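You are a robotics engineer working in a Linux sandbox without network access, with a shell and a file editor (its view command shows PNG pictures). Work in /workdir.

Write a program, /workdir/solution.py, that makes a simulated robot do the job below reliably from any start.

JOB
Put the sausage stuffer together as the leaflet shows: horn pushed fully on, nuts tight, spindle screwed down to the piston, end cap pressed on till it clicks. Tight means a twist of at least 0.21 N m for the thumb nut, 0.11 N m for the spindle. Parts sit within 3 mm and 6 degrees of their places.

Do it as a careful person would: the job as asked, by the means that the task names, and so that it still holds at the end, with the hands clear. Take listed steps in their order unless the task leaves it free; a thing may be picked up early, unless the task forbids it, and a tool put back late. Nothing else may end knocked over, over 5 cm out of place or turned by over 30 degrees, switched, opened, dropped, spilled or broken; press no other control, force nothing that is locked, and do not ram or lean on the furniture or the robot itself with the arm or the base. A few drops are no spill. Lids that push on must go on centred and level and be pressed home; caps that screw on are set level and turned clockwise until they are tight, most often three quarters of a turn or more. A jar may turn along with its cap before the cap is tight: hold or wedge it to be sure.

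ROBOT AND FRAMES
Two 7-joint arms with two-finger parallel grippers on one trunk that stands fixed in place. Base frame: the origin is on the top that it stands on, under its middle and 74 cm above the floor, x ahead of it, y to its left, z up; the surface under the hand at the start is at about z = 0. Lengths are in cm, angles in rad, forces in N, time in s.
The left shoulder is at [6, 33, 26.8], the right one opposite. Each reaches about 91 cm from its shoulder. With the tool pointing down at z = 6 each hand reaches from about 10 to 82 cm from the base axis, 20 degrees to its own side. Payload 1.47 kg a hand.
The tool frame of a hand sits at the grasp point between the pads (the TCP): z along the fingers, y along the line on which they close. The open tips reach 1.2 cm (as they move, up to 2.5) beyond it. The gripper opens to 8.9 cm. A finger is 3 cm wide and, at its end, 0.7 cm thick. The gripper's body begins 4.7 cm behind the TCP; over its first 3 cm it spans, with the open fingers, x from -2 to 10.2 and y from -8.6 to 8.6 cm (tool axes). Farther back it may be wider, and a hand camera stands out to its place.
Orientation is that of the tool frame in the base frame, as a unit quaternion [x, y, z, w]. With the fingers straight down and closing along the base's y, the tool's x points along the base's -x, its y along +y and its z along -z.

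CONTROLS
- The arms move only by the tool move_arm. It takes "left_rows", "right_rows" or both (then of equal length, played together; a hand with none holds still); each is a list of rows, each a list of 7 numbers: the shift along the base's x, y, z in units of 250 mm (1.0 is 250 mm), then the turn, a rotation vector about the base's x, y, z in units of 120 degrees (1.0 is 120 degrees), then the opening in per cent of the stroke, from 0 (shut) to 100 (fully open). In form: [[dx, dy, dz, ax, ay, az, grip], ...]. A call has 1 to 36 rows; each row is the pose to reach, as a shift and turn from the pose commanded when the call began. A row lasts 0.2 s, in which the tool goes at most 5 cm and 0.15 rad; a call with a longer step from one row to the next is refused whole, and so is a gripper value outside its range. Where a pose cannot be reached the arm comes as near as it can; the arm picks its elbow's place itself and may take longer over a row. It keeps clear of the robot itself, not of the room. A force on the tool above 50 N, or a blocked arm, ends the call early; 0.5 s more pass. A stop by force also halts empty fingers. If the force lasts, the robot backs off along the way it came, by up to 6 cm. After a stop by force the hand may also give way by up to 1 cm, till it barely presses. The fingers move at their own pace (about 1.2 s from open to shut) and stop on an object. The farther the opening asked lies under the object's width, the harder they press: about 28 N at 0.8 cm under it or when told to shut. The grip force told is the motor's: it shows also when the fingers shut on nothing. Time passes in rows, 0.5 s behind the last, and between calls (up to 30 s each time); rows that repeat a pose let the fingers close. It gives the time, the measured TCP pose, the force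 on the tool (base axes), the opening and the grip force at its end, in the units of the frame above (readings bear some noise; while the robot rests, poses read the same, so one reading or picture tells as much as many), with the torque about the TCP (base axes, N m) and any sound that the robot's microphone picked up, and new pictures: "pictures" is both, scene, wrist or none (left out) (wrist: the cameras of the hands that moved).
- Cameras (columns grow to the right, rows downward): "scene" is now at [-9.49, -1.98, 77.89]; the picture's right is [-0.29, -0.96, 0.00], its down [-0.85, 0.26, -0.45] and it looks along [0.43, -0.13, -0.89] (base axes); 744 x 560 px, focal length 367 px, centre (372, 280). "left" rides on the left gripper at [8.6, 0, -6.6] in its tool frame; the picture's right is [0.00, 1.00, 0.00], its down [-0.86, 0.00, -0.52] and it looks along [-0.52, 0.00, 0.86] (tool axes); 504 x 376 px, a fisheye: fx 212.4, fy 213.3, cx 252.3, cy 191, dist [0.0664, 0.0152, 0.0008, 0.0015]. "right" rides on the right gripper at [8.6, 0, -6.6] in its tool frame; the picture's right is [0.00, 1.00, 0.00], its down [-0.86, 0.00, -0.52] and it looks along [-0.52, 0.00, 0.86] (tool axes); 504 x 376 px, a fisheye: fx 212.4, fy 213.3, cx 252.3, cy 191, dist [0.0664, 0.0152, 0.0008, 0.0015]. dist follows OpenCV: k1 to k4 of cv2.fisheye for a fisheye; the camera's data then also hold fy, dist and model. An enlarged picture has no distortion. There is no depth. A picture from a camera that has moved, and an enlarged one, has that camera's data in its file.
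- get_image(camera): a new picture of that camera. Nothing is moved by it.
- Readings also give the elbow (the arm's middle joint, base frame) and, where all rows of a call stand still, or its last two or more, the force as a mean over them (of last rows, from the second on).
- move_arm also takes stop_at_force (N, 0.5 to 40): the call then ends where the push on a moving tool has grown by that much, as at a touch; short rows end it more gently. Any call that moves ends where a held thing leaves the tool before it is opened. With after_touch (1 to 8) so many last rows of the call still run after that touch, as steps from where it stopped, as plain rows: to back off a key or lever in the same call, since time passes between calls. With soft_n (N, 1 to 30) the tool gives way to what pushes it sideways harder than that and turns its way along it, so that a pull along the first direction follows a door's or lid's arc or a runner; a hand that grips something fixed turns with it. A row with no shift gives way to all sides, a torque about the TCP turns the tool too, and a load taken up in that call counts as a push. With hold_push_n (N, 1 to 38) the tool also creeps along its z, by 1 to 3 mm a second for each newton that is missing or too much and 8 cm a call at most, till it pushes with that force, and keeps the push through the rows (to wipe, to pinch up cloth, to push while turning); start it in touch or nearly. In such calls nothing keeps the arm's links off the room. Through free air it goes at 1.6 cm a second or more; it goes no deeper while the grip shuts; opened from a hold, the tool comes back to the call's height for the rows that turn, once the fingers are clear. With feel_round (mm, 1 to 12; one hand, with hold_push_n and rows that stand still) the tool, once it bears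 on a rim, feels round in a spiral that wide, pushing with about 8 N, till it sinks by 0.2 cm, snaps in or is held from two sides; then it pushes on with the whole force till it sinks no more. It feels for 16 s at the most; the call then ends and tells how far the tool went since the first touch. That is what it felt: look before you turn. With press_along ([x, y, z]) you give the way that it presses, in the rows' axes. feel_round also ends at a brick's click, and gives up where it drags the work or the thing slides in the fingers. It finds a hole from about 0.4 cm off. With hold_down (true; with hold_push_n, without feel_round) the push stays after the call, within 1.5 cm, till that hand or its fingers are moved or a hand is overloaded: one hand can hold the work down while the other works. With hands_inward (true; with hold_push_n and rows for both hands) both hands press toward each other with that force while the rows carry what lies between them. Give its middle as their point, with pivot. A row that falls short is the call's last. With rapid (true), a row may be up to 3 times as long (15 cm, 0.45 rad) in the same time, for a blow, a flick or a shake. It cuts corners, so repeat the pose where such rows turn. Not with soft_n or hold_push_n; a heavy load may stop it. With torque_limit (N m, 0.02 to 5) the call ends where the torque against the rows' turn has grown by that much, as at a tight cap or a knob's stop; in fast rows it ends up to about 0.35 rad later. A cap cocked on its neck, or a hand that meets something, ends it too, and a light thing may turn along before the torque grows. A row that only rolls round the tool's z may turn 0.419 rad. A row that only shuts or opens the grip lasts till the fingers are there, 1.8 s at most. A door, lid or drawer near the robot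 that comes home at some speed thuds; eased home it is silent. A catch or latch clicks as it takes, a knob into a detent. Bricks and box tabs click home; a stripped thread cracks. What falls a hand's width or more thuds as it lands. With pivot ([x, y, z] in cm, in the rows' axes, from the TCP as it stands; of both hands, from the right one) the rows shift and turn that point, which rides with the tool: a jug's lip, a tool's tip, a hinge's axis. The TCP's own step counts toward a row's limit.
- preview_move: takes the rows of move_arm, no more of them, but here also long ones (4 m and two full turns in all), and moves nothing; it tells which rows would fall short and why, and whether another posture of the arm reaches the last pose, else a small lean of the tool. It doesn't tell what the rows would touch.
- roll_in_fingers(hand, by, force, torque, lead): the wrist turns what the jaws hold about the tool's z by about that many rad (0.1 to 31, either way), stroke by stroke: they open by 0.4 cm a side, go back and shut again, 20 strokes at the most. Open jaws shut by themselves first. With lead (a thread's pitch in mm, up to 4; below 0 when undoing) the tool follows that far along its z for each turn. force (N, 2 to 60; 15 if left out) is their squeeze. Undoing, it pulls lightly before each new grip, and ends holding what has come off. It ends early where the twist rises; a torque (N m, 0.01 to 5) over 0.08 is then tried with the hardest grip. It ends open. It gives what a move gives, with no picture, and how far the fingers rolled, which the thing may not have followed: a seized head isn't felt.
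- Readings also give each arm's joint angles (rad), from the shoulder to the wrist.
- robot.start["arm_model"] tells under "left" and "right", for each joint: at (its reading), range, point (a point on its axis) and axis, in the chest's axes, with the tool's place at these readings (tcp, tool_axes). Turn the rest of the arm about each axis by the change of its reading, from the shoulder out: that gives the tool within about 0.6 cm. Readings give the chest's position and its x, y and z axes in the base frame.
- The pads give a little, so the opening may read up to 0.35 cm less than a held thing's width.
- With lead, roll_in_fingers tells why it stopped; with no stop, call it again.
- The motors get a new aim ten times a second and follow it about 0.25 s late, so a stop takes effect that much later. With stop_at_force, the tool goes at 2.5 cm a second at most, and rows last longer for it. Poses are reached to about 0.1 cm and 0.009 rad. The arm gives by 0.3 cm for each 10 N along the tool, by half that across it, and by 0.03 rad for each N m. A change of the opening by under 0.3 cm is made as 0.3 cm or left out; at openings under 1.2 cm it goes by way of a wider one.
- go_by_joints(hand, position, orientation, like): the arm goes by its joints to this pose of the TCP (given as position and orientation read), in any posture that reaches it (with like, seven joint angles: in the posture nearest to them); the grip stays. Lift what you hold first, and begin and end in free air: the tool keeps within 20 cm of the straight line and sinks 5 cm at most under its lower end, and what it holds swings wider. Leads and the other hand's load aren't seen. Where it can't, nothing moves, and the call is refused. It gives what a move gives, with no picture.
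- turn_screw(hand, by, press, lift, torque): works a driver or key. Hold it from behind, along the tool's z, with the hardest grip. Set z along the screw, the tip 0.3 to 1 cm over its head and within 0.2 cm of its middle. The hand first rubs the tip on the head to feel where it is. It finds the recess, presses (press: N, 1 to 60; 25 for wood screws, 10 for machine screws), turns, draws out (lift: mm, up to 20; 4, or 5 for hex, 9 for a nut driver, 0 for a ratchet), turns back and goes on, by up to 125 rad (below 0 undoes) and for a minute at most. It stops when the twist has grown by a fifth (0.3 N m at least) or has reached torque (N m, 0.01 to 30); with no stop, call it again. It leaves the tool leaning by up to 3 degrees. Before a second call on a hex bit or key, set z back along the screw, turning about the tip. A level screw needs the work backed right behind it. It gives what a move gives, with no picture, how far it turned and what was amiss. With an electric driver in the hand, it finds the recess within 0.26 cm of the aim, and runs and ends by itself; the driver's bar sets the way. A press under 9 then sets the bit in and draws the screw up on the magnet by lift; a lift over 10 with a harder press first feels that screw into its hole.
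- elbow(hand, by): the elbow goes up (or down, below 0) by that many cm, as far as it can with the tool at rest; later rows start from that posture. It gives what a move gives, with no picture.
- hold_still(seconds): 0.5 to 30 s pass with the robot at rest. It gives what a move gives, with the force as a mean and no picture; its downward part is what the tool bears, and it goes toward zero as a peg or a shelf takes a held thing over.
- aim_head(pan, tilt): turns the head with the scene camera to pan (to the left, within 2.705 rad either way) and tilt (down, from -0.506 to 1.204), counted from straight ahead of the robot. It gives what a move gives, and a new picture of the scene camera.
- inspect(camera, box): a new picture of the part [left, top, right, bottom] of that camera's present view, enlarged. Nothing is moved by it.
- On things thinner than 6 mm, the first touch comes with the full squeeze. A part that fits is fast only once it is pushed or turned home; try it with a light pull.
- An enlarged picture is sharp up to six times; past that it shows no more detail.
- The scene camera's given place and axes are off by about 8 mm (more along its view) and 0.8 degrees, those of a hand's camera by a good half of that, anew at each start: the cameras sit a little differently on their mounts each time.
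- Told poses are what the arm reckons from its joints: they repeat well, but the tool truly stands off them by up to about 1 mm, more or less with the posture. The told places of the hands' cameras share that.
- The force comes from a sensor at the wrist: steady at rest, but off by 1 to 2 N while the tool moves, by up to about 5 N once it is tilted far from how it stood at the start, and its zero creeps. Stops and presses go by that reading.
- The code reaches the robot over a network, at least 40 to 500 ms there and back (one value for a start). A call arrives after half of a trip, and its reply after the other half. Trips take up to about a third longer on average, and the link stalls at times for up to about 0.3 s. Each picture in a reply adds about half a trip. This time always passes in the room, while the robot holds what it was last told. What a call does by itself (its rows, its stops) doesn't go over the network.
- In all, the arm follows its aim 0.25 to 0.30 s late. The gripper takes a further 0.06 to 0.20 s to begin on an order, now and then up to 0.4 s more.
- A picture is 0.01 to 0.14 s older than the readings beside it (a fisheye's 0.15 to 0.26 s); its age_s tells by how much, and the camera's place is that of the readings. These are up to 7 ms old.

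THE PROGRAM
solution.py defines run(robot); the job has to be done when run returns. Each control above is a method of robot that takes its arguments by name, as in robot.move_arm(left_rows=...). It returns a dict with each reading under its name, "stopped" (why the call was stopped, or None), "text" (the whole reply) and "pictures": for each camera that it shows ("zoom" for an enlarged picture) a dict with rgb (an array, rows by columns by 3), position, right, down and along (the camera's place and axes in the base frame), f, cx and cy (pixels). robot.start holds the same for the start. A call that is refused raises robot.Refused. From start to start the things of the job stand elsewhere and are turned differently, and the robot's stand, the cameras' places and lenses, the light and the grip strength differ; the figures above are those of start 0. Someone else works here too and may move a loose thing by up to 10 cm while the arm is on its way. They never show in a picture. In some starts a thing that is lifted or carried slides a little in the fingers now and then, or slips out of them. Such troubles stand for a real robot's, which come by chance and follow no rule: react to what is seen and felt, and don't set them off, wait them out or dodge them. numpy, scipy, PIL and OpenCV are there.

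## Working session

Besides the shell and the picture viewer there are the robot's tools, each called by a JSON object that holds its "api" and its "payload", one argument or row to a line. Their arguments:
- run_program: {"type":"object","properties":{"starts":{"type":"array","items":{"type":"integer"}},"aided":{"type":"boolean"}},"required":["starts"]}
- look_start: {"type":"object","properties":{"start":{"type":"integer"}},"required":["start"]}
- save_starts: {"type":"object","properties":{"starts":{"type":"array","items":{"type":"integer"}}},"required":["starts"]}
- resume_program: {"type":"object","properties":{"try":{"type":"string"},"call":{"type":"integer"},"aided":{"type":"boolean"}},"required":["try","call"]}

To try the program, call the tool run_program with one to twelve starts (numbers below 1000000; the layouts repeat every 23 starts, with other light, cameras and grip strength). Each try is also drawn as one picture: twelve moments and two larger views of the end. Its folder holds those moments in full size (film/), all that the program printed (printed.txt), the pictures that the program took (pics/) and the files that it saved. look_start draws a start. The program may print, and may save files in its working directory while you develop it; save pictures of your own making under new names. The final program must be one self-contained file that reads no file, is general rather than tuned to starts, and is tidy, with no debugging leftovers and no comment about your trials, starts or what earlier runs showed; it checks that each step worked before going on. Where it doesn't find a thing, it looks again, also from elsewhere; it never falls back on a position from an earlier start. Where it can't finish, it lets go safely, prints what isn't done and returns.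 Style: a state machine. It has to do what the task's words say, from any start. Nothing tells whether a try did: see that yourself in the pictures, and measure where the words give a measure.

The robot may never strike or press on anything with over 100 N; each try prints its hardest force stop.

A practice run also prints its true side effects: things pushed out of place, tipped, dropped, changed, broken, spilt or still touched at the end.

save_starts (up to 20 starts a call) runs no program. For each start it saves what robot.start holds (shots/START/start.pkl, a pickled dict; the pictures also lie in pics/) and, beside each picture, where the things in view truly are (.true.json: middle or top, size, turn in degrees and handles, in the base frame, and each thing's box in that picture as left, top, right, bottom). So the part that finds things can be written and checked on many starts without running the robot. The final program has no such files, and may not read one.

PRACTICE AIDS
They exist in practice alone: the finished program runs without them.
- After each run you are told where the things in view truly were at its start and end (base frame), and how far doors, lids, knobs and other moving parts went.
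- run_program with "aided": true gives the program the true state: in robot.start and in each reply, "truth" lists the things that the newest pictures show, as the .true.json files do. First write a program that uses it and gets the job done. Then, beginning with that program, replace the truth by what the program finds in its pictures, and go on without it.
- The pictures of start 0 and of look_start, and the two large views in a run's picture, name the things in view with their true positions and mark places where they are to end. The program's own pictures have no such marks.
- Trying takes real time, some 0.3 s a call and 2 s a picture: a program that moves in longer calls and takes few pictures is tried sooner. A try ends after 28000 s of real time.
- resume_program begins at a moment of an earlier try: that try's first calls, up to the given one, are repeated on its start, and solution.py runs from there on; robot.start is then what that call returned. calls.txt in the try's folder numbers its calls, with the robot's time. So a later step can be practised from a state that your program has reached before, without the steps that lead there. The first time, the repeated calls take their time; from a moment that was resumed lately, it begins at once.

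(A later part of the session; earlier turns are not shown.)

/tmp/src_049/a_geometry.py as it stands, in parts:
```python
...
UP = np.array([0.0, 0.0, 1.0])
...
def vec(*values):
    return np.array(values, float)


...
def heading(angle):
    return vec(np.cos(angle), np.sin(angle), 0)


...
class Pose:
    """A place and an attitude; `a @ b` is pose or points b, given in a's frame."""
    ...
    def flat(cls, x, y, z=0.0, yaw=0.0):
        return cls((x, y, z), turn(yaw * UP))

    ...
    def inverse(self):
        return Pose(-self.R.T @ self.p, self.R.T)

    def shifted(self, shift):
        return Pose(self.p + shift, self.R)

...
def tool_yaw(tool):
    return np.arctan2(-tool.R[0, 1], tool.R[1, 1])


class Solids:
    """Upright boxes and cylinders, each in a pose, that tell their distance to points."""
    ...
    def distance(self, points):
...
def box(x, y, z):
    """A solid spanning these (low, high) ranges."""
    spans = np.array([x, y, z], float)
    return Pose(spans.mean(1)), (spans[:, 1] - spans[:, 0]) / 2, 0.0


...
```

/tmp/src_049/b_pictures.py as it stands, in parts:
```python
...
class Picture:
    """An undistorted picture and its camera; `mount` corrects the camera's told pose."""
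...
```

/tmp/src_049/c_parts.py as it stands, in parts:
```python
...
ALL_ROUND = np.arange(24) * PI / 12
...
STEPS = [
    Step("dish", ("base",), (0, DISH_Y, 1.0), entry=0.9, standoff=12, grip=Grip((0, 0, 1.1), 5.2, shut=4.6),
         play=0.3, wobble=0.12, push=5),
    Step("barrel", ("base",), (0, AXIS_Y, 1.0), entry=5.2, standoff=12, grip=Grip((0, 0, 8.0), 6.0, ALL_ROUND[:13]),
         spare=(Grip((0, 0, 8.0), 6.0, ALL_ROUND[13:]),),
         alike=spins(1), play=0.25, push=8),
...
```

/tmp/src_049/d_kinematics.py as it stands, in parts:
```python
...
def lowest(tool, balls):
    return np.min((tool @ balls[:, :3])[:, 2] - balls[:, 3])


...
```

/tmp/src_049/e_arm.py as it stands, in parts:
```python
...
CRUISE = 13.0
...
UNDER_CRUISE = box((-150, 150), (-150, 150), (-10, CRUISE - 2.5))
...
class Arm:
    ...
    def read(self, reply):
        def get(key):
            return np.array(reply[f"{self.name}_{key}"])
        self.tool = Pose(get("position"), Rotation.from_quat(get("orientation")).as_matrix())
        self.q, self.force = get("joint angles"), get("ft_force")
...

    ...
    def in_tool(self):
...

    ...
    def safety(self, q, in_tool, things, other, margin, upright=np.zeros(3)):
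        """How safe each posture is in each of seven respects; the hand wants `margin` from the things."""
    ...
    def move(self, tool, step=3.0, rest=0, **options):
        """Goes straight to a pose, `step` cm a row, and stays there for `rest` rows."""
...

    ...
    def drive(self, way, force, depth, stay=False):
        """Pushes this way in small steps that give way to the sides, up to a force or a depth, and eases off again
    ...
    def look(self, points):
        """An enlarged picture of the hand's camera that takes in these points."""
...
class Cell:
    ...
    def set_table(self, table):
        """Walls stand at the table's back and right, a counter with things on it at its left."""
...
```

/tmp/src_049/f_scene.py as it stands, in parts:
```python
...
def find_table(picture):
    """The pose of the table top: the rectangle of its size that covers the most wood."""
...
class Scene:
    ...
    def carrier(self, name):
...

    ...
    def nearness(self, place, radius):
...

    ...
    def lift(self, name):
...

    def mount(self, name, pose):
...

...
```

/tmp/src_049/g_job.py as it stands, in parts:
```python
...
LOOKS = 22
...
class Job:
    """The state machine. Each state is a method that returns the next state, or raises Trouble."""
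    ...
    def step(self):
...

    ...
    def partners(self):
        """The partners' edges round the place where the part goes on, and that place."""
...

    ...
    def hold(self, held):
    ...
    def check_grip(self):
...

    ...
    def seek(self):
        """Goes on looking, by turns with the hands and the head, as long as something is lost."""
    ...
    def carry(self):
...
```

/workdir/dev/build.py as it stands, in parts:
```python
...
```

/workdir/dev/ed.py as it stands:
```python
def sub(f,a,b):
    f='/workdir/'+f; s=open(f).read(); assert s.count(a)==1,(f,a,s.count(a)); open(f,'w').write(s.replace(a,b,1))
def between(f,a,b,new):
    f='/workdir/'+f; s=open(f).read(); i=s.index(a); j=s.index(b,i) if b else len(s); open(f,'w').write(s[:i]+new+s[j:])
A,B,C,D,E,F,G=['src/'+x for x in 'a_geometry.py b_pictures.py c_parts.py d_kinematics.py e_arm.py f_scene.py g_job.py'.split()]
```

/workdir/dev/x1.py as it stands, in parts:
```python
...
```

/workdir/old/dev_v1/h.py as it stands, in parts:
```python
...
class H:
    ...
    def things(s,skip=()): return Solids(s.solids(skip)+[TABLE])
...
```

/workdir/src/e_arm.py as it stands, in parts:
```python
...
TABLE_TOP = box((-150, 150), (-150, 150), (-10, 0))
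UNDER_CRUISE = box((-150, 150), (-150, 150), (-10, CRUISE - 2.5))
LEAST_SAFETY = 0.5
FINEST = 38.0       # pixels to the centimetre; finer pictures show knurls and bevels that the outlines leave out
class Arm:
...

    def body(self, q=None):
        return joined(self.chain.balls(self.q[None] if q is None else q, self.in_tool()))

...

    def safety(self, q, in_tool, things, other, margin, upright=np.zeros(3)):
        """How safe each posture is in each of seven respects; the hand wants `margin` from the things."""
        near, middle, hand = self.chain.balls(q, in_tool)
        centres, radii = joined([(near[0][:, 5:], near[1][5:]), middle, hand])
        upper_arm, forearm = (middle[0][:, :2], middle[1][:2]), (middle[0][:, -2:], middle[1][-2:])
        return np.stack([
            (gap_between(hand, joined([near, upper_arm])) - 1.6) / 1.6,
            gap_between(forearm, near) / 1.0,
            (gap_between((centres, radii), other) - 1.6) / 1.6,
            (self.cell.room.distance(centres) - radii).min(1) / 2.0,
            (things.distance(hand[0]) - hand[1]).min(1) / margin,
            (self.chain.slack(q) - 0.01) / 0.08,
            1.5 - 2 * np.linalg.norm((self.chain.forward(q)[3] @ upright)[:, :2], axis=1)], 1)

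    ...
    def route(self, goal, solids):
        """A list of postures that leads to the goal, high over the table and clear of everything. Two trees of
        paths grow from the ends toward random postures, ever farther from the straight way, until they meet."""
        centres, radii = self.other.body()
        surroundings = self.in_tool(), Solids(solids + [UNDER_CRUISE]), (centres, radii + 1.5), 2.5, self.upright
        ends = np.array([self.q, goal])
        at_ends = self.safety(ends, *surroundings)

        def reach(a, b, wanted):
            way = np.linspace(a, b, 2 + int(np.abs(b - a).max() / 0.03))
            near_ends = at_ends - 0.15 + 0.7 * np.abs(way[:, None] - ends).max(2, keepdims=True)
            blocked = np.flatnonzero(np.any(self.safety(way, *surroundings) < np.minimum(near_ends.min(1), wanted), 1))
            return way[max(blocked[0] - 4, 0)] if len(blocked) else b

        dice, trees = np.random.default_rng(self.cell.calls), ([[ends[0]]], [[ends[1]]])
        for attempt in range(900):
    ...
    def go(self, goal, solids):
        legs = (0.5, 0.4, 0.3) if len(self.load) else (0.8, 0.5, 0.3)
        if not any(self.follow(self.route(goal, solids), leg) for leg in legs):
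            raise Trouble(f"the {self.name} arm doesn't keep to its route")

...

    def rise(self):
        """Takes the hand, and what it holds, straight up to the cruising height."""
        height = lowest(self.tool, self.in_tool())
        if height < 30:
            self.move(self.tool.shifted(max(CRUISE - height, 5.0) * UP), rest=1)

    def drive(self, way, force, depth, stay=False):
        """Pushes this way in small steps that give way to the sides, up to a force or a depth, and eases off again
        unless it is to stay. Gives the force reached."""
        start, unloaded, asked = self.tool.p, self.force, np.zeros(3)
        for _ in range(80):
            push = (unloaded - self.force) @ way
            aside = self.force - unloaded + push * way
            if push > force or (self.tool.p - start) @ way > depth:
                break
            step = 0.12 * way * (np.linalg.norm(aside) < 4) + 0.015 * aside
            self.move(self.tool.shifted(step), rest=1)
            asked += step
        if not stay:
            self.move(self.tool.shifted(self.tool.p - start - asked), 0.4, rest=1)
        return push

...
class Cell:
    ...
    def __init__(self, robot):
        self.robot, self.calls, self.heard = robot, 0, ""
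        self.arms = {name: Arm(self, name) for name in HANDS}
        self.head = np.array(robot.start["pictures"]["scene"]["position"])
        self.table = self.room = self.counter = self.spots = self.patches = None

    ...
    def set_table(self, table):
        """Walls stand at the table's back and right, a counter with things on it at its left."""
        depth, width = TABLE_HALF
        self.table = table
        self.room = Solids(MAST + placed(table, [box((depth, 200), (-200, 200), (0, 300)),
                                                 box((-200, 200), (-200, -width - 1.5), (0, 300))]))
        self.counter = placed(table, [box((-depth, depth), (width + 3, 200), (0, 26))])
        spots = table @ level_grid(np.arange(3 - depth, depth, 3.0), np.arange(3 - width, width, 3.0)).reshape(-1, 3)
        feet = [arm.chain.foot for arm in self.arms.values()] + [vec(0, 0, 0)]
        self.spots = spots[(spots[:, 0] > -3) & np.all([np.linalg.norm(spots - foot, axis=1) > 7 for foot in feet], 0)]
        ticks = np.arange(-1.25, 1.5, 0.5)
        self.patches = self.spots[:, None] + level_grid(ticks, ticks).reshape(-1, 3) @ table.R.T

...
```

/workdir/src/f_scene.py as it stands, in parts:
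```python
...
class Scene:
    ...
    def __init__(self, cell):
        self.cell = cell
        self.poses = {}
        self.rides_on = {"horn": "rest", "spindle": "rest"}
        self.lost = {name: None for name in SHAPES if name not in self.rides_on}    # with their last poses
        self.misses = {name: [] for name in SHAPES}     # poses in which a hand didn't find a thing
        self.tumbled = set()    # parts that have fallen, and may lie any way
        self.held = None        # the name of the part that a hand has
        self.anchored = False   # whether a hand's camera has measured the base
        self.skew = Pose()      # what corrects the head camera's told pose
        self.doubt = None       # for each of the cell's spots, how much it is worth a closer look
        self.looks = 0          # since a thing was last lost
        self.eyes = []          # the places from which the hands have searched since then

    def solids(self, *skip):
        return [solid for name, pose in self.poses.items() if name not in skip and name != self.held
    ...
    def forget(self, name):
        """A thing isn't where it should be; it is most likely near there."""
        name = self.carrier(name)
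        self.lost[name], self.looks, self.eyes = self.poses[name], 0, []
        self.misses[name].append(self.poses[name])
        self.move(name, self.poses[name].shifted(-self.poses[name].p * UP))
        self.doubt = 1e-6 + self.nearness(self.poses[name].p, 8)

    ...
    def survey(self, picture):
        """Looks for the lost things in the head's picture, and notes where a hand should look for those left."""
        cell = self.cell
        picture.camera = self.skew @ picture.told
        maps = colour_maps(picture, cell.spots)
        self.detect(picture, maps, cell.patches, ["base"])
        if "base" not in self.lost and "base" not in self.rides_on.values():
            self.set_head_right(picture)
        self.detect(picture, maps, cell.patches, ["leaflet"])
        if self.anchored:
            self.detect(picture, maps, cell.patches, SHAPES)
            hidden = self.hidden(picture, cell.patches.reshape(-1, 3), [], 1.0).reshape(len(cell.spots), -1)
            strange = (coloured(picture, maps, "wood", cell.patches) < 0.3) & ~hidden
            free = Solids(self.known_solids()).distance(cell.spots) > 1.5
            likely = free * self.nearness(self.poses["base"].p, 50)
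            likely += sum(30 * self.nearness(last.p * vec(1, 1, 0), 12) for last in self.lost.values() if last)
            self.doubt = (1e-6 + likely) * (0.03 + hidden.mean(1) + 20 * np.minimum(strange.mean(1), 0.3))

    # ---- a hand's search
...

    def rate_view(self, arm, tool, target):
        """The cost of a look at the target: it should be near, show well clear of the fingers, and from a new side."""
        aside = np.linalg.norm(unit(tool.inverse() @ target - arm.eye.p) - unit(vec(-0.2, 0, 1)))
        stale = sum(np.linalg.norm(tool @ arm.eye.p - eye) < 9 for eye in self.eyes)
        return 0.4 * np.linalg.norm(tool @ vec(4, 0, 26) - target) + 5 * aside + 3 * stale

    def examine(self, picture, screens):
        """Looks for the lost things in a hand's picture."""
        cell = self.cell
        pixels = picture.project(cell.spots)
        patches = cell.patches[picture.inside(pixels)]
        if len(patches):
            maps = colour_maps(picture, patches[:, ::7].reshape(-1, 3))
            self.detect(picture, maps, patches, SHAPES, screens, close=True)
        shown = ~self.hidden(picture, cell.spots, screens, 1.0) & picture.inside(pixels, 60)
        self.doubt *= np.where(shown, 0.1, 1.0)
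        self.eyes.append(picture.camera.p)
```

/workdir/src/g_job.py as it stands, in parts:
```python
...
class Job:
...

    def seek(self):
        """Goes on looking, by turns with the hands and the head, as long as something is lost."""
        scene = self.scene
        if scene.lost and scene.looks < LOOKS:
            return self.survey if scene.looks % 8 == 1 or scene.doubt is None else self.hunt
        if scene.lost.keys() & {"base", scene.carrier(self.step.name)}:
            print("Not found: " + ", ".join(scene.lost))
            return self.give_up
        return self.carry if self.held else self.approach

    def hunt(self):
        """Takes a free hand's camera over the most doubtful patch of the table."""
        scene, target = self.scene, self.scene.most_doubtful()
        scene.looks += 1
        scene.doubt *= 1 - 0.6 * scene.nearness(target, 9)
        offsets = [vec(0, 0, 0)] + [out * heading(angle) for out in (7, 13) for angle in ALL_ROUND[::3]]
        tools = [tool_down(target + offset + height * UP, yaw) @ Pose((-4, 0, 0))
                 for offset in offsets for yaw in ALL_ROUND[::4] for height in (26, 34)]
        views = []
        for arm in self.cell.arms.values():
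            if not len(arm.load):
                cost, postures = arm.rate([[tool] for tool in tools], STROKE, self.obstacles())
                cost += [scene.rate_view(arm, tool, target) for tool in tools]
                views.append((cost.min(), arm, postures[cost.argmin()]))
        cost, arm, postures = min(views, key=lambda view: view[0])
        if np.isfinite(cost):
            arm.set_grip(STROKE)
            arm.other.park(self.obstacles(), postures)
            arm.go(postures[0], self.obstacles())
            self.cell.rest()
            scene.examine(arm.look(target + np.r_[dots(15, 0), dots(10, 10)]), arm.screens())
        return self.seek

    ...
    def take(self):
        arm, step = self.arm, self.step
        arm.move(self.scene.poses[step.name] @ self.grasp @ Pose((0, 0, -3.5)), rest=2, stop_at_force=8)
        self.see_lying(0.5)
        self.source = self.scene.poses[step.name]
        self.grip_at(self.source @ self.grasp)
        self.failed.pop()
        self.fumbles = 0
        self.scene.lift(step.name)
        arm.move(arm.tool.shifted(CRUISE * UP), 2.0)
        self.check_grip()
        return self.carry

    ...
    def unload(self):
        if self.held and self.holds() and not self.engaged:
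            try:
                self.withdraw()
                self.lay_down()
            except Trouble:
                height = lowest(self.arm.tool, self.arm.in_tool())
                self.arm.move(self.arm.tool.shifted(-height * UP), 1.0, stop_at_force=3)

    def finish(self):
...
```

```bash
cd /workdir; cat dev/wrap.py; sed -n 1,60p dev/devlib.py; cat dev/mock.py | head -120; cat dev/mockall.sh
```

```text
# ---- dev wrapper: logging, checkpoints, aided search
class Counted:
    def __init__(s,robot,start,n): s.r=robot; s.start=start; s.n=n; s.Refused=robot.Refused; s.t=0; s.truth={}; s.last=None
    def __getattr__(s,name):
        def f(**k):
            try: r=getattr(s.r,name)(**k)
            except s.Refused as e: log('   REFUSED',name,np.round(k.get('position',0),1),np.round(k.get('like',0),2),str(e)[:200]); raise
            s.n+=1; s.t=r.get('time',s.t); s.last=r
            if 'truth' in r: s.seen=r['truth']
            if name in('move_arm','roll_in_fingers','go_by_joints'):
                h=k.get('hand') or ('left' if 'left_rows' in k else 'right')
                snd=[l for l in r['text'].split('\n') if l.startswith('heard')]
                if r['stopped'] or snd or len(k)>1 and name!='go_by_joints' or sys._getframe(3).f_code.co_name=='drive':
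                    log(f"   #{s.n} {name} {h}",' '.join(f'{a}={np.round(np.array(b,float),2)}' for a,b in k.items() if 'rows' not in a and a!='hand'),'->',(r['stopped'] or '').split(';')[0].replace('stopped in','').replace('the force on the tool changed by as much as was asked','force'),np.round(r[h+'_position'],2),'F',r[h+'_ft_force'],'M',r[h+'_moment'],'open',r[h+'_opening'],r[h+'_grip_force'],*snd)
            return r
        return f
GRIPS=[g for s in STEPS for g in (s.grip,*s.spare,*RESCUES.get(s.name,()))]
LOG=open('log.txt','w')
def log(*a): print(*a,file=LOG,flush=True)
def enc(v):
    if isinstance(v,Pose): return ('@Pose',v.p,v.R)
    if isinstance(v,Arm): return ('@Arm',v.name)
    if isinstance(v,Step): return ('@Step',v.name)
    if isinstance(v,Grip): return ('@Grip',GRIPS.index(v))
    if isinstance(v,dict): return {k:enc(x) for k,x in v.items()}
    if isinstance(v,list): return [enc(x) for x in v]
    return v
def dec(v,cell):
    if isinstance(v,tuple) and v and isinstance(v[0],str):
        if v[0]=='@Pose': return Pose(v[1],v[2])
        if v[0]=='@Arm': return cell.arms[v[1]]
        if v[0]=='@Grip': return GRIPS[v[1]%len(GRIPS)]
        if v[0]=='@Step': return next(s for s in STEPS if s.name==v[1])
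    if isinstance(v,dict): return {k:dec(x,cell) for k,x in v.items()}
    if isinstance(v,list): return [dec(x,cell) for x in v]
    return v
def fields(o,*skip): return enc({k:v for k,v in o.__dict__.items() if k not in skip and not callable(v)})
def picdata(p): return dict(rgb=p.rgb.astype(np.uint8),told=(p.told.p,p.told.R),camera=(p.camera.p,p.camera.R),f=p.f,centre=p.centre)
_look=Arm.look
def look(s,p): LAST['pic']=_look(s,p); return LAST['pic']
Arm.look=look; LAST={}
def keep(j,shape,Q,skip,who):
    p=LAST.pop('pic',None); n=j.cell.robot.n; name=j.step.name if j.todo else 'end'
    if p is None: return
    im=p.rgb[:,:,::-1].astype(np.uint8).copy()
    for u in p.project(Q@visible_outline(p,shape,Q,j.screens(*skip))[0]): cv2.circle(im,tuple(int(v) for v in np.round(u*16)),16,(0,255,0),-1,cv2.LINE_AA,4)
    cv2.imwrite(f"v{n:04d}_{name.replace(' ','')}_{who}.jpg",im,[1,92])
    pickle.dump(dict(picdata(p),step=name,who=who,pose=(Q.p,Q.R),tool=(j.arm.tool.p,j.arm.tool.R),opening=j.arm.opening,poses=enc(j.scene.poses)),open(f'p{n:04d}.pkl','wb'))
class DevScene(Scene):
    def note(s,pic,kind,before):
        r=s.cell.robot; new=[k for k in before if k not in s.lost]
        log(f"   #{r.n} {kind} found",{k:(*s.poses[k].p.round(1).tolist(),int(np.degrees(s.poses[k].yaw)),int(np.degrees(s.poses[k].tilt))) for k in new},'lost',list(s.lost))
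        im=pic.rgb[:,:,::-1].astype(np.uint8).copy()
        for k in new:
            for u in pic.project(s.poses[k]@visible_outline(pic,s.figure(k),s.poses[k])[0]): cv2.circle(im,tuple(int(v) for v in np.round(u*16)),16,(0,255,0),-1,cv2.LINE_AA,4)
        cv2.imwrite(f"v{r.n:04d}_{kind}.jpg",im,[1,90])
        pickle.dump(dict(picdata(pic),q={h:a.q for h,a in s.cell.arms.items()},table=enc(s.cell.table),scene=fields(s,'cell'),before=enc(before),tools={h:enc(a.tool) for h,a in s.cell.arms.items()}),open(f'{kind[0] if kind=="hunt" else "m"}{r.n:04d}.pkl','wb'))
    def survey(s,pic): b=dict(s.lost); super().survey(pic); s.note(pic,'survey',b)
    def examine(s,pic,scr): b=dict(s.lost); super().examine(pic,scr); s.note(pic,'hunt',b)
class DevJob(Job):
    def see(s,shape,poses,*a,**k):
        Q,sup=super().see(shape,poses,*a,**k); d=poses[0].inverse()@Q; keep(s,shape,Q,a[0],sys._getframe(1).f_code.co_name)
        log(f"   #{s.cell.robot.n} {sys._getframe(1).f_code.co_name} sup {sup:.2f} d",d.p.round(2),np.degrees(turn_of(d.R)).round(1),'at',Q.p.round(2),round(np.degrees(Q.yaw),1)); return Q,sup
    def checkpoint(s,name):
        r=s.cell.robot; log(f"#{r.n} t={r.t:.0f} real={time.time()-T0:.0f} {s.step.name if s.todo else ''} {name} {s.arm.name if s.arm else ''}")
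        pickle.dump(dict(state=name,job=fields(s,'cell','scene'),scene=fields(s.scene,'cell'),table=enc(s.cell.table),head=s.cell.head,calls=s.cell.calls,
            arms={h:fields(a,'cell','chain','lens') for h,a in s.cell.arms.items()}),open(f'ck{r.n:04d}.pkl','wb'))
def traced(name):
    def f(s):
        s.checkpoint(name)
        if STOP and (s.step.name if s.todo else '',name)==STOP: return None
        try: return getattr(Job,name)(s)
        except Trouble as e: log('   TROUBLE',e); raise
    f.__name__=name; setattr(DevJob,name,f)
for _n in STATES: traced(_n)
def run(robot):
    global JOB,T0
    T0=time.time(); state=None
    if RESUME:
        d,n=RESUME; d=glob.glob(f'/workdir/runs/{d}*')[0]; start=pickle.load(open(d+'/start.pkl','rb')); ck=pickle.load(open(f'{d}/ck{n:04d}.pkl','rb'))
    else: start,n=dict(robot.start),0
    pickle.dump(start,open('start.pkl','wb'))
    j=JOB=DevJob(Counted(robot,start,n))
    j.scene=DevScene(j.cell)
    if RESUME:
        c=j.cell; j.__dict__.update(dec(ck['job'],c)); j.scene.__dict__.update(dec(ck['scene'],c)); c.head,c.calls=ck['head'],ck['calls']
        if ck['table']: c.set_table(dec(ck['table'],c))
        for h,a in c.arms.items(): a.__dict__.update(dec(ck['arms'][h],c))
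        state=getattr(j,ck['state'])
    if 'experiment' in globals(): return experiment(j)
    try: j.run(state)
    except Exception as e:
        import traceback; log(traceback.format_exc()); print('CRASH',repr(e)[:100])
    print('calls',j.cell.robot.n,'t',j.cell.robot.t,'real',round(time.time()-T0))


# ---- development only
import pickle,time,sys,glob,os
np.set_printoptions(suppress=True,linewidth=170,precision=3)
NM={'stuffer base':'base','stuffer barrel':'barrel','parts rest':'rest','drip dish':'dish','end cap':'cap','spacer ring':'ring','stuffing horn':'horn','thumb nut':'first nut'}
def truth_pose(t):
    P=Pose.flat(*t['centre'][:2],t['foot_top_z'][0],np.radians(t['yaw']))
    return P@Pose({'stuffer barrel':(0,1.7,0),'crank':(-3.1,0,0),'stuffing horn':(0,0,1.27)}.get(t['name'],(0,0,0)))
def truth_poses(truth):
    P={}
    for t in truth:
        k=NM.get(t['name'],t['name'])
        if k=='first nut' and k in P: k='second nut'
        if k in SHAPES and k not in P: P[k]=truth_pose(t)
    return P
"""Kinematic mock: checks planning on all layouts.  python dev/mock.py [starts]"""
import sys
for f in ('src/a_geometry','src/b_pictures','src/c_parts','src/d_kinematics','src/e_arm','src/f_scene','src/g_job','dev/devlib'): exec(compile(open(f'/workdir/{f}.py').read(),f,'exec'))
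sys.path.insert(0,'/workdir/dev'); from truth import layout
class Mock:
    class Refused(Exception): pass
    def __init__(s,n):
        s.start=pickle.load(open(f'/workdir/shots/{n%23}/start.pkl','rb')); s.r=dict(s.start); s.legs=0; s.t=0
        s.ch={h:Chain(s.start['arm_model'][h],np.array(s.start['chest position']),1 if h=='right' else -1) for h in HANDS}
        s.width=None
        for h in HANDS: s.setq(h,np.array(s.r[f'{h}_joint angles']))
    def setq(s,h,q):
        P=s.ch[h].pose(q); s.r[f'{h}_joint angles']=q; s.r[f'{h}_position']=P.p; s.r[f'{h}_orientation']=Rotation.from_matrix(P.R).as_quat()
    def out(s,**k): return {**s.r,'stopped':None,'text':'',**k}
    def go_by_joints(s,hand,position,like,orientation): s.setq(hand,np.array(like)); s.legs+=1; return s.out()
    def hold_still(s,seconds): return s.out()
    def aim_head(s,**k): return s.out()
    def roll_in_fingers(s,hand,**k): return s.out(stopped='torque')
    def move_arm(s,left_rows=None,right_rows=None,**o):
        h='left' if left_rows else 'right'; rows=np.array(left_rows or right_rows); ch=s.ch[h]; q=s.r[f'{h}_joint angles'].copy(); P=ch.pose(q)
        d=np.diff(np.r_[np.zeros((1,7)),rows],axis=0); assert len(rows)<=36 and np.linalg.norm(d[:,:3],axis=1).max()<=.2001 and np.linalg.norm(d[:,3:6],axis=1).max()<=.15/2.094
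        for r in rows:
            p=P.p+25*r[:3]; R=turn(r[3:6]*2*PI/3)@P.R
            for _ in range(6):
                pts,ax,at,has=[a[0] for a in ch.forward(q[None])]
                q+=np.linalg.pinv(np.c_[np.cross(ax,at-pts),ax].T)@np.r_[p-at,turn_of(R@has.T)]
            if ch.slack(q)<0: print('   LIMIT',h,q.round(2))
        s.setq(h,q); g=rows[-1,6]/100*STROKE; s.r[f'{h}_opening']=max(g,s.width()) if g<s.width() else g; s.r[f'{h}_grip_force']=28*(g<s.width())
        return s.out()
class MScene(Scene):
    def clear_view(s):
        if s.cell.table is None: s.cell.set_table(find_table(Picture(s.cell.robot.start['pictures']['scene'])))
        super().clear_view()
    def overview(s): pass
    def survey(s,p):
        if not s.poses: s.poses=dict(s.truth)
        b=s.cell.body(); feet=[a.chain.foot for a in s.cell.arms.values()]
        s.lost={k:None for k in s.lost if k not in('base','leaflet') and (not s.anchored or min(np.linalg.norm(s.truth[k].p-f) for f in feet)<20)}
        s.doubt=1e-6+sum(s.nearness(s.truth[k].p,3) for k in s.lost)
    def examine(s,p,scr):
        a=s.looker; px=lens_pixels(a.lens,a.camera.inverse()@np.array([s.truth[k].p for k in s.lost])); 
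        for k,u in zip(list(s.lost),px):
            if np.linalg.norm(s.truth[k].p-s.target)<12: print('   hunt',k,a.name,'px',u.round(),'dist',np.linalg.norm(a.camera.p-s.truth[k].p).round(),'hidden',hidden(s.truth[k].p[None]+UP,a.camera.p,scr)); del s.lost[k]
        s.doubt=1e-6+sum(s.nearness(s.truth[k].p,3) for k in s.lost)
    def most_doubtful(s): s.target=super().most_doubtful(); return s.target
class MJob(Job):
    def see(s,shape,poses,*a,**k): return poses[0],1.
    def see_on_seat(s,*a): return 0.
    def calibrate(s):
        global adjust
        adjust=lambda *a:(np.zeros(12),1.); Arm.look=lambda a,p:(setattr(s.scene,'looker',a),type('P',(),{'told':a.camera}))[1]
        return super().calibrate()
    def brace(s):
        try: return super().brace()
        except Trouble as e:
            if 'bear' in str(e): return s.align
            raise
    def insert(s):
        s.arm.move(s.aim(s.step.travel)); s.engaged=True; return s.screw if s.step.pitch else s.release
    def take(s):
        c=s.rate_taking(s.arm,s.grip,[s.scene.poses[s.step.name]@s.grasp])[0][0]; t=s.scene.poses[s.step.name]@s.grasp; lean=tool_lean(t)
        s.log.append(f"{s.step.name[:6]}:{s.arm.name[0]}"+(f"/{lean:.2f}" if lean>.05 else '')+(f"(c{c-6*lean:.0f})" if c-6*lean>3 else ''))
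        if len(s.log)>24: print('LOOP',' '.join(s.log)); return None
        return super().take()
    def carry(s):
        c=s.rate_putting(s.arm,[s.held.inverse()])[0][0]
        if c>4: s.log.append(f'[put c{c:.0f}]')
        return super().carry()
if __name__=='__main__':
  for a in sys.argv[1:] or range(23):
    n=int(a); t0=time.time(); r=Mock(n); j=MJob(r); j.scene=MScene(j.cell); j.log=[]; r.width=lambda:j.grip.width
    j.scene.truth=truth_poses(layout(n))
    if n>=23:
        rng=np.random.default_rng(n)
        for k in rng.permutation([k for k in SHAPES if k not in('base','leaflet','horn','spindle')])[:4]:
            for _ in range(50):
                P=j.scene.truth[k].shifted(heading(rng.uniform(0,7))*rng.uniform(4,10)); j.scene.poses=j.scene.truth; pts=P@SHAPES[k].outline(50*UP)[0]
                T=find_table(Picture(r.start['pictures']['scene'])) if not hasattr(r,'T') else r.T; r.T=T
                if Solids(j.scene.solids(k,*(('horn','spindle') if k=='rest' else ()))+MAST+[drum(6.3,0,30,6,33),drum(6.3,0,30,6,-33)]).distance(pts).min()>2 and (np.abs(T.inverse()@pts)[:,:2]<vec(*TABLE_HALF)-4).all() and pts[:,0].min()>3: j.scene.move(k,P); break
        j.scene.poses={}
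    print("==",n); j.run(); print("  ",n,' '.join(j.log),'legs',r.legs,'cpu',round(time.time()-t0),flush=True)
#!/bin/bash
# usage: mockall.sh from to
export OMP_NUM_THREADS=1; cd /workdir
timeout 3000 python dev/mock.py $(seq $1 2 $2) > /tmp/m1.txt 2>&1 &
timeout 3000 python dev/mock.py $(seq $(($1+1)) 2 $2) > /tmp/m2.txt 2>&1; wait
cat /tmp/m1.txt /tmp/m2.txt | grep -v "is put together" | sed 's/first :/n1:/; s/second:/n2:/' | cut -c1-200
```

```bash
cd /workdir; cat > /tmp/e1.py <<'E'
exec(open('/workdir/dev/ed.py').read())
# --- arm: a floor of its own, and a lift that is checked
sub(E,'''UNDER_CRUISE = box((-150, 150), (-150, 150), (-10, CRUISE - 2.5))
''','')
sub(E,'''    def safety(self, q, in_tool, things, other, margin, upright=np.zeros(3)):
        """How safe each posture is in each of seven respects; the hand wants `margin` from the things."""
''','''    def safety(self, q, in_tool, things, other, margin, upright=np.zeros(3), floor=-10.0):
        """How safe each posture is in each of eight respects; the hand wants `margin` from things and `floor`."""
''')
sub(E,'''            (things.distance(hand[0]) - hand[1]).min(1) / margin,
''','''            (things.distance(hand[0]) - hand[1]).min(1) / margin,
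            (hand[0][..., 2] - hand[1] - floor).min(1) / margin,
''')
sub(E,'''        surroundings = self.in_tool(), Solids(solids + [UNDER_CRUISE]), (centres, radii + 1.5), 2.5, self.upright
        ends = np.array([self.q, goal])
        at_ends = self.safety(ends, *surroundings)
''','''        surroundings = self.in_tool(), Solids(solids), (centres, radii + 1.5), 2.5, self.upright, CRUISE - 2.5
        ends = np.array([self.q, goal])
        at_ends = self.safety(ends, *surroundings)
        gain = 0.7 + 2 * np.maximum(-1 - at_ends, 0)        # safety that a path has to win for each rad from an end
''')
sub(E,'''at_ends - 0.15 + 0.7 * np.abs''','''at_ends - 0.15 + gain * np.abs''')
between(E,'''    def rise(self):''','''    def drive(''','''    def lift(self, by, step=3.0, rest=0):
        """Goes straight up. Where the robot is in its own way, the hand sidesteps, away from the nearest foot."""
        outward = min((self.tool.p - foot for foot in self.cell.feet), key=np.linalg.norm)
        top = self.tool.p[2] + by
        for angle in sorted(ALL_ROUND[::3], key=lambda angle: -heading(angle) @ outward):
            stopped = self.move(self.tool.shifted((top - self.tool.p[2]) * UP), step, rest)["stopped"]
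            if stopped or self.height() > CRUISE - 4:
                return
            self.move(self.tool.shifted(1.5 * (heading(angle) + UP)), 1.0, stop_at_force=5)

    def rise(self):
        """Takes the hand, and what it holds, up to the cruising height."""
        if self.height() < 30:
            self.lift(max(CRUISE - self.height(), 5.0), rest=1)

''')
sub(E,'''    def body(self, q=None):
''','''    def height(self):
        return lowest(self.tool, self.in_tool())

    def body(self, q=None):
''')
sub(E,'''        legs = (0.5, 0.4, 0.3) if len(self.load) else (0.8, 0.5, 0.3)
''','''        if self.height() < CRUISE - 4:
            self.rise()
        legs = (0.5, 0.4, 0.3) if len(self.load) else (0.8, 0.5, 0.3)
''')
sub(E,'''        self.head = np.array(robot.start["pictures"]["scene"]["position"])
''','''        self.feet = [arm.chain.foot for arm in self.arms.values()] + [vec(0, 0, 0)]        # the last is the mast's
        self.head = np.array(robot.start["pictures"]["scene"]["position"])
''')
sub(E,'''        feet = [arm.chain.foot for arm in self.arms.values()] + [vec(0, 0, 0)]
        self.spots = spots[(spots[:, 0] > -3) & np.all([np.linalg.norm(spots - foot, axis=1) > 7 for foot in feet], 0)]
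''','''        self.spots = spots[(spots[:, 0] > -3) & (np.linalg.norm(spots[:, None] - self.feet, axis=2).min(1) > 7)]
''')
sub(G,'''        arm.move(arm.tool.shifted(CRUISE * UP), 2.0)
''','''        arm.lift(CRUISE, 2.0)
''')
sub(G,'''                height = lowest(self.arm.tool, self.arm.in_tool())
                self.arm.move(self.arm.tool.shifted(-height * UP), 1.0, stop_at_force=3)
''','''                self.arm.move(self.arm.tool.shifted(-self.arm.height() * UP), 1.0, stop_at_force=3)
''')
# --- search: what the hands have covered is remembered
sub(F,'''        self.eyes = []          # the places from which the hands have searched since then
''','''        self.eyes = []          # the places from which the hands have searched since then
        self.searched = []      # spots, each with the share of its doubt that such a search has left
''')
sub(F,'''self.lost[name], self.looks, self.eyes = self.poses[name], 0, []''','''self.lost[name], self.looks, self.eyes, self.searched = self.poses[name], 0, [], []''')
sub(F,'''            likely = free * self.nearness(self.poses["base"].p, 50)
''','''            likely = free * self.nearness(self.poses["base"].p, 50)
            for spots, shares in self.searched:
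                likely *= shares[np.linalg.norm(cell.spots[:, None] - spots, axis=2).argmin(1)]
''')
sub(F,'''    def rate_view(self''','''    def discount(self, shares):
        """Leaves each spot only this share of its doubt, also after the head's next look."""
        self.doubt *= shares
        self.searched.append((self.cell.spots, shares))

    def rate_view(self''')
sub(F,'''        self.doubt *= np.where(shown, 0.1, 1.0)
''','''        self.discount(np.where(shown, 0.1, 1.0))
''')
sub(G,'''        scene.doubt *= 1 - 0.6 * scene.nearness(target, 9)
''','''        scene.discount(1 - 0.6 * scene.nearness(target, 9))
''')
between(G,'''    def seek(self):''','''            print("Not found''','''    def seek(self):
        """Goes on looking, by turns with the hands and the head, while something is lost; longer if it is needed."""
        scene = self.scene
        needed = scene.lost.keys() & {"base", scene.carrier(self.step.name)}
        if scene.lost and scene.looks < (2 * LOOKS if needed else LOOKS):
            return self.survey if scene.looks % 8 == 1 or scene.doubt is None else self.hunt
        if needed:
''')
E
python /tmp/e1.py; grep -n "class Solids" -A32 src/a_geometry.py; awk 'length>120' src/*.py; grep -n "self.foot" src/d_kinematics.py
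```

```text
99:class Solids:
100-    """Upright boxes and cylinders, each in a pose, that tell their distance to points."""
101-
102-    def __init__(self, items):
103-        self.items = list(items)
104-        self.centre = np.array([pose.p for pose, _, _ in self.items]).reshape(-1, 3)
105-        self.axes = np.array([pose.R for pose, _, _ in self.items]).reshape(-1, 3, 3)
106-        self.half = np.array([half for _, half, _ in self.items], float).reshape(-1, 3)
107-        self.radius = np.array([radius for _, _, radius in self.items], float)
108-
109-    def distance(self, points):
110-        best = np.full(points.shape[:-1], 99.0)
111-        for centre, axes, half, radius in zip(self.centre, self.axes, self.half, self.radius):
112-            q = np.abs((points - centre) @ axes) - half
113-            x, y, z = q[..., 0], q[..., 1], q[..., 2]
114-            side = np.hypot(np.maximum(x, 0), np.maximum(y, 0)) + np.minimum(np.maximum(x, y), 0) - radius
115-            gap = np.hypot(np.maximum(side, 0), np.maximum(z, 0)) + np.minimum(np.maximum(side, z), 0)
116-            best = np.minimum(best, gap)
117-        return best
118-
119-
120-def box(x, y, z):
121-    """A solid spanning these (low, high) ranges."""
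122-    spans = np.array([x, y, z], float)
123-    return Pose(spans.mean(1)), (spans[:, 1] - spans[:, 0]) / 2, 0.0
124-
125-
126-def drum(radius, z0, z1, x=0.0, y=0.0):
127-    return Pose((x, y, (z0 + z1) / 2)), vec(0, 0, (z1 - z0) / 2), radius
128-
129-
130-def placed(pose, solids):
131-    return [(pose @ own, half, radius) for own, half, radius in solids]
45:        self.foot = self.points[0] * vec(1, 1, 0)
77:        wrist = p - 25 * R[:, :, 2] - self.foot
```

```bash
cd /workdir; cat > /tmp/e2.py <<'E'
exec(open('/workdir/dev/ed.py').read())
sub(E,'''            if stopped or self.height() > CRUISE - 4:
''','''            if stopped or min(top - self.tool.p[2], CRUISE - self.height()) < 4:
''')
E
python /tmp/e2.py
sed -n '/--- start 2$/,/--- start 3$/p' tab.txt | cut -c1-100; cat dev/truth.py | head -20
cat > dev/x9.py <<'E'


def run(robot):
    robot.start["pictures"] = {name: robot.get_image(camera=name)["pictures"][name] for name in ("scene", "left", "right")}
    job = Job(robot)
    cell, scene = job.cell, job.scene
    whole = cell.call("aim_head", pan=0.0, tilt=1.2)["pictures"]["scene"]
    cell.set_table(find_table(Picture(whole)))
    scene.poses = {"base": Pose.flat(*BASE_AT[:2], 0, np.radians(BASE_AT[2]))}
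    scene.lost = {}
    job.arm = arm = cell.arms["right"]
    for step in STEPS[:10]:
        scene.mount(step.name, scene.poses[step.partners[0]] @ Pose(step.seat))
    job.todo = [STEPS[10]]
    job.grip = STEPS[10].grip
    arm.grip = job.grip.shut
    scene.poses["cap"] = job.source = Pose.flat(13.5, 27.8, 0, tool_yaw(arm.tool))
    job.hold(arm.tool.inverse() @ scene.poses["cap"])
    plain = cell.call

    def call(control, **k):
        r = plain(control, **k)
        if control in ("go_by_joints", "move_arm"):
            print(control, r["stopped"], r["right_position"], r["right_opening"], r["right_ft_force"])
        return r
    cell.call = call
    arm.lift(CRUISE, 2.0)
    job.check_grip()
    job.direct = True
    print(job.carry().__name__)
E
```

```text
--- start 2
  crank           [20.6, 47.0, 2.2] [8.9, 2.3, 4.4] -58.0 0 [0.0, 4.4] {}
  crossbar        [44.9, -16.6, 0.6] [15.0, 3.2, 1.2] 80.0 0 [0.0, 1.2] {}
  drip dish       [21.0, 13.6, 1.1] [5.2, 5.2, 2.2] 40.0 0 [0.0, 2.2] {}
  end cap         [13.5, 27.8, 0.9] [2.2, 2.2, 1.7] -163.0 0 [0.0, 1.7] {}
  leaflet         [60.5, 13.3, 13.3] [42.0, 19.3, 26.5] -88.0 0 [0.0, 26.5] {}
  parts rest      [27.4, 30.5, 1.6] [12.0, 10.0, 3.2] -90.0 0 [0.0, 3.2] {}
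  piston          [10.7, -22.6, 2.1] [5.3, 5.3, 4.2] -131.0 0 [0.0, 4.2] {}
  spacer ring     [45.5, 40.6, 0.4] [2.6, 2.6, 0.8] 10.0 0 [0.0, 0.8] {}
  spindle         [27.4, 27.0, 6.6] [2.8, 2.8, 11.6] -90.0 0 [0.8, 12.4] {}
  stuffer barrel  [28.8, -1.9, 5.0] [6.0, 9.4, 10.0] -57.0 0 [0.0, 10.0] {}
  stuffer base    [38.4, 13.3, 7.9] [16.0, 19.0, 15.8] -93.0 0 [0.0, 15.8] {}
  stuffing horn   [27.5, 33.5, 2.7] [2.5, 2.5, 8.2] -90.0 90 [1.4, 3.9] {}
  thumb nut       [17.7, -14.9, 0.7] [3.0, 3.0, 1.4] -65.0 0 [0.0, 1.4] {}
  thumb nut       [36.9, -34.7, 0.7] [3.0, 3.0, 1.4] 163.0 0 [0.0, 1.4] {}
--- start 3
import json,numpy as np
def layout(s):
    T={}
    for c in ['scene','right','left']:
        for t in json.load(open(f'/workdir/shots/{s%23}/pics/000_{c}.true.json'))['things']:
            T[(t['name'],tuple(t['centre']))]=t
    return list(T.values())
```

```bash
cd /workdir; (cat src/*.py; echo "BASE_AT=(38.4,13.3,-93)"; cat dev/x9.py) > solution.py; python -c "import ast;ast.parse(open('solution.py').read())"
```

```text
(no output)
```

{"api": "resume_program", "payload": {
  "try": "049_start186",
  "call": 585
}}

```text
start 186: the program ran to its end; ended at 1291 s after 7 calls; force stops 0; side effects: st cap is still touched; picture: runs/051_start186/film.png
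truly, at the start (base frame, cm): stuffer base middle [38.4, 13.3, 7.9], turned -93.0 degrees; drip dish middle [21.0, 13.6, 1.1], turned 40.0 degrees; stuffer barrel middle [28.8, -1.9, 5.0], turned -57.0 degrees; stuffing horn middle [27.5, 33.5, 2.7], turned -90.0 degrees; piston middle [10.7, -22.6, 2.1], turned -131.0 degrees; crossbar middle [44.9, -16.6, 0.6], turned 80.0 degrees; spacer ring middle [45.5, 40.6, 0.4], turned 10.0 degrees; crank middle [20.6, 47.0, 2.2], turned -58.0 degrees; thumb nut middle [17.7, -14.9, 0.7], turned -65.0 degrees; thumb nut middle [36.9, -34.7, 0.7], turned 163.0 degrees; spindle middle [27.4, 27.0, 6.6], turned -90.0 degrees; end cap middle [13.5, 27.8, 0.9], turned -163.0 degrees; parts rest middle [27.4, 30.5, 1.6], turned -90.0 degrees; leaflet middle [60.5, 13.3, 13.3], turned -88.0 degrees
truly, at the end (base frame, cm): stuffer base middle [38.5, 13.3, 7.9], turned -93.0 degrees; drip dish middle [32.2, 13.7, 2.1], turned 37.0 degrees; stuffer barrel middle [41.2, 13.2, 6.0], turned -92.0 degrees; stuffing horn middle [34.8, 13.4, 5.2], turned -92.0 degrees; piston middle [43.0, 13.0, 9.9], turned -73.0 degrees; crossbar middle [43.0, 13.1, 13.6], turned 87.0 degrees; spacer ring middle [43.1, 13.0, 21.3], turned -19.0 degrees; crank middle [43.0, 9.8, 23.6], turned -91.0 degrees; thumb nut middle [42.7, 7.3, 14.9], turned -54.0 degrees; thumb nut middle [43.3, 18.9, 14.9], turned -157.0 degrees; spindle middle [43.0, 13.1, 18.0], turned -91.0 degrees; end cap middle [14.6, 26.8, 13.8], turned -163.0 degrees; parts rest middle [27.4, 30.5, 1.6], turned -90.0 degrees
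move_arm None [14.41, 27.35, 3.25] 2.19 [-1.0, 0.7, -0.2]
move_arm None [15.47, 26.33, 4.8] 2.19 [-1.6, 0.6, -0.2]
move_arm None [15.45, 26.34, 16.13] 2.19 [-1.5, 0.5, -0.2]
set_down
```

```bash
cd /workdir; python dev/build.py dev stop=dish:approach; (OMP_NUM_THREADS=1 nohup python dev/mock.py $(seq 0 22) > /tmp/m_all.txt 2>&1 &)
```

```text
2423 lines
```

{"api": "run_program", "payload": {
  "starts": [187]
}}

```text
start 187: the program ran to its end; ended at 147 s after 115 calls; force stops 0; side effects: none; picture: runs/052_start187/film.png
truly, at the start (base frame, cm): stuffer base middle [22.2, -17.6, 7.9], turned 4.0 degrees; drip dish middle [31.5, -52.3, 1.1], turned 111.0 degrees; stuffer barrel middle [30.9, -35.2, 5.0], turned 51.0 degrees; stuffing horn middle [29.6, 5.1, 2.7], turned -97.0 degrees; piston middle [8.1, -48.5, 2.1], turned 17.0 degrees; crossbar middle [55.2, -35.2, 0.6], turned -176.0 degrees; spacer ring middle [34.5, -15.0, 0.4], turned -55.0 degrees; crank middle [32.2, 15.7, 2.2], turned -109.0 degrees; thumb nut middle [54.6, -42.4, 0.7], turned -161.0 degrees; thumb nut middle [41.2, -33.0, 0.7], turned -138.0 degrees; spindle middle [28.7, -1.3, 6.6], turned -97.0 degrees; end cap middle [19.1, -2.7, 0.9], turned 113.0 degrees; leaflet middle [58.5, -8.5, 13.3], turned -88.0 degrees; parts rest middle [29.2, 2.2, 1.6], turned -97.0 degrees
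truly, at the end (base frame, cm): stuffer base middle [22.2, -17.6, 7.9], turned 4.0 degrees; drip dish middle [31.5, -52.3, 1.1], turned 111.0 degrees; stuffer barrel middle [30.9, -35.2, 5.0], turned 51.0 degrees; stuffing horn middle [29.6, 5.1, 2.7], turned -97.0 degrees; piston middle [8.1, -48.5, 2.1], turned 17.0 degrees; crossbar middle [55.2, -35.2, 0.6], turned -176.0 degrees; spacer ring middle [34.5, -15.0, 0.4], turned -55.0 degrees; crank middle [32.2, 15.7, 2.2], turned -109.0 degrees; thumb nut middle [54.6, -42.4, 0.7], turned -161.0 degrees; thumb nut middle [41.2, -33.0, 0.7], turned -138.0 degrees; spindle middle [28.7, -1.3, 6.6], turned -97.0 degrees; end cap middle [19.1, -2.7, 0.9], turned 113.0 degrees; parts rest middle [29.2, 2.2, 1.6], turned -97.0 degrees; leaflet middle [58.5, -8.5, 13.3], turned -88.0 degrees
calls 115 t 146.3 real 159
```

```bash
cd /workdir; python dev/build.py final; grep -E "found|TROUBLE" runs/052_start187/log.txt | cut -c1-260; cat /tmp/m_all.txt | grep -v "is put together" | cut -c1-170 | tail -30
```

```text
2309 lines
   #11 survey found {'base': (22.7, -17.3, 0.0, 3, 0), 'leaflet': (59.0, -8.1, 0.0, -87, 0)} lost ['dish', 'barrel', 'piston', 'crossbar', 'first nut', 'second nut', 'ring', 'crank', 'cap', 'rest']
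   #60 survey found {'dish': (31.5, -52.2, 0.0, 0, 0), 'crossbar': (55.2, -35.1, 0.0, 3, 0), 'first nut': (41.2, -32.9, 0.0, 0, 0), 'second nut': (54.7, -42.3, 0.0, 0, 0), 'crank': (33.2, 18.7, 0.0, -109, 0), 'cap': (19.1, -2.6, 0.0, 0, 0), 'rest': (29.2, 2.2,
   #64 hunt found {'barrel': (29.6, -34.0, 0.0, 51, 0)} lost ['piston', 'ring']
   #68 hunt found {'piston': (8.1, -48.4, 0.0, 0, 0)} lost ['ring']
   #72 hunt found {} lost ['ring']
   #77 hunt found {} lost ['ring']
   #83 hunt found {} lost ['ring']
   #87 hunt found {} lost ['ring']
   #92 hunt found {} lost ['ring']
   #102 survey found {} lost ['ring']
   #109 hunt found {} lost ['ring']
   #115 hunt found {'ring': (34.5, -14.9, 0.0, 0, 0)} lost []
== 0
   hunt piston right px [252. 104.] dist 33.0 hidden [False]
   hunt crank left px [253. 103.] dist 33.0 hidden [False]
   0 dish:l barrel:l horn:l [put cinf] horn:l/0.29 piston:r/0.35 piston:r crossb:r first :l second:l spindl:l ring:l crank:r cap:r legs 76 cpu 30
== 1
   hunt piston right px [246. 132.] dist 42.0 hidden [False]
   hunt first nut right px [262.  48.] dist 41.0 hidden [False]
   1 dish:r barrel:r horn:r [put cinf] horn:l/0.29 piston:l/0.35 piston:l crossb:r first :l/0.35 first :l second:r spindl:r ring:l/0.80 [put c5] ring:l crank:r cap:r legs
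== 2
   hunt piston left px [206. 105.] dist 34.0 hidden [False]
   hunt cap right px [264. 149.] dist 35.0 hidden [False]
   2 dish:r barrel:r horn:r [put cinf] horn:r/0.29 piston:l/0.50 piston:l crossb:l first :l second:r spindl:r ring:l crank:l/0.35 crank:l cap:l/0.65(c9) [put c5] cap:r le
== 3
   hunt piston right px [253. 105.] dist 33.0 hidden [False]
   3 dish:r [put cinf] dish:l barrel:r horn:r [put cinf] horn:r/0.29 [put c11] piston:r/0.35 piston:r crossb:r(c4) crossb:r first :r second:r spindl:r ring:r crank:r cap:
== 4
   hunt first nut left px [251. 104.] dist 33.0 hidden [False]
   hunt cap right px [263. 146.] dist 35.0 hidden [False]
   4 dish:l barrel:l horn:l [put cinf] horn:l/0.29 piston:l crossb:r first :l second:l spindl:l ring:l crank:l cap:l/0.65 [put c5] cap:r legs 87 cpu 29
== 5
   hunt piston left px [253.  32.] dist 33.0 hidden [False]
   hunt first nut left px [193. 104.] dist 34.0 hidden [False]
   hunt cap left px [252. 109.] dist 33.0 hidden [False]
   hunt rest left px [252. 105.] dist 33.0 hidden [False]
   5 dish:r barrel:l horn:l/0.65 [put cinf] horn:r/0.09 piston:l/0.20 piston:l crossb:l first :l/0.50 [put c5] first :l second:l/0.65 [put c8] second:l spindl:r ring:l cr
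== 6
   hunt crossbar right px [253. 103.] dist 33.0 hidden [False]
   hunt crank left px [253. 105.] dist 33.0 hidden [False]
   6 dish:l barrel:l horn:l [put cinf] horn:l/0.29 piston:r crossb:l first :r second:r spindl:r ring:l(c3) crank:r cap:l legs 87 cpu 27
```

```bash
cd /workdir; cp solution.py old/final_053.py; rm -rf /tmp/src_053; cp -r src /tmp/src_053; python -m pyflakes solution.py 2>/dev/null | head
```

```text
(no output)
```

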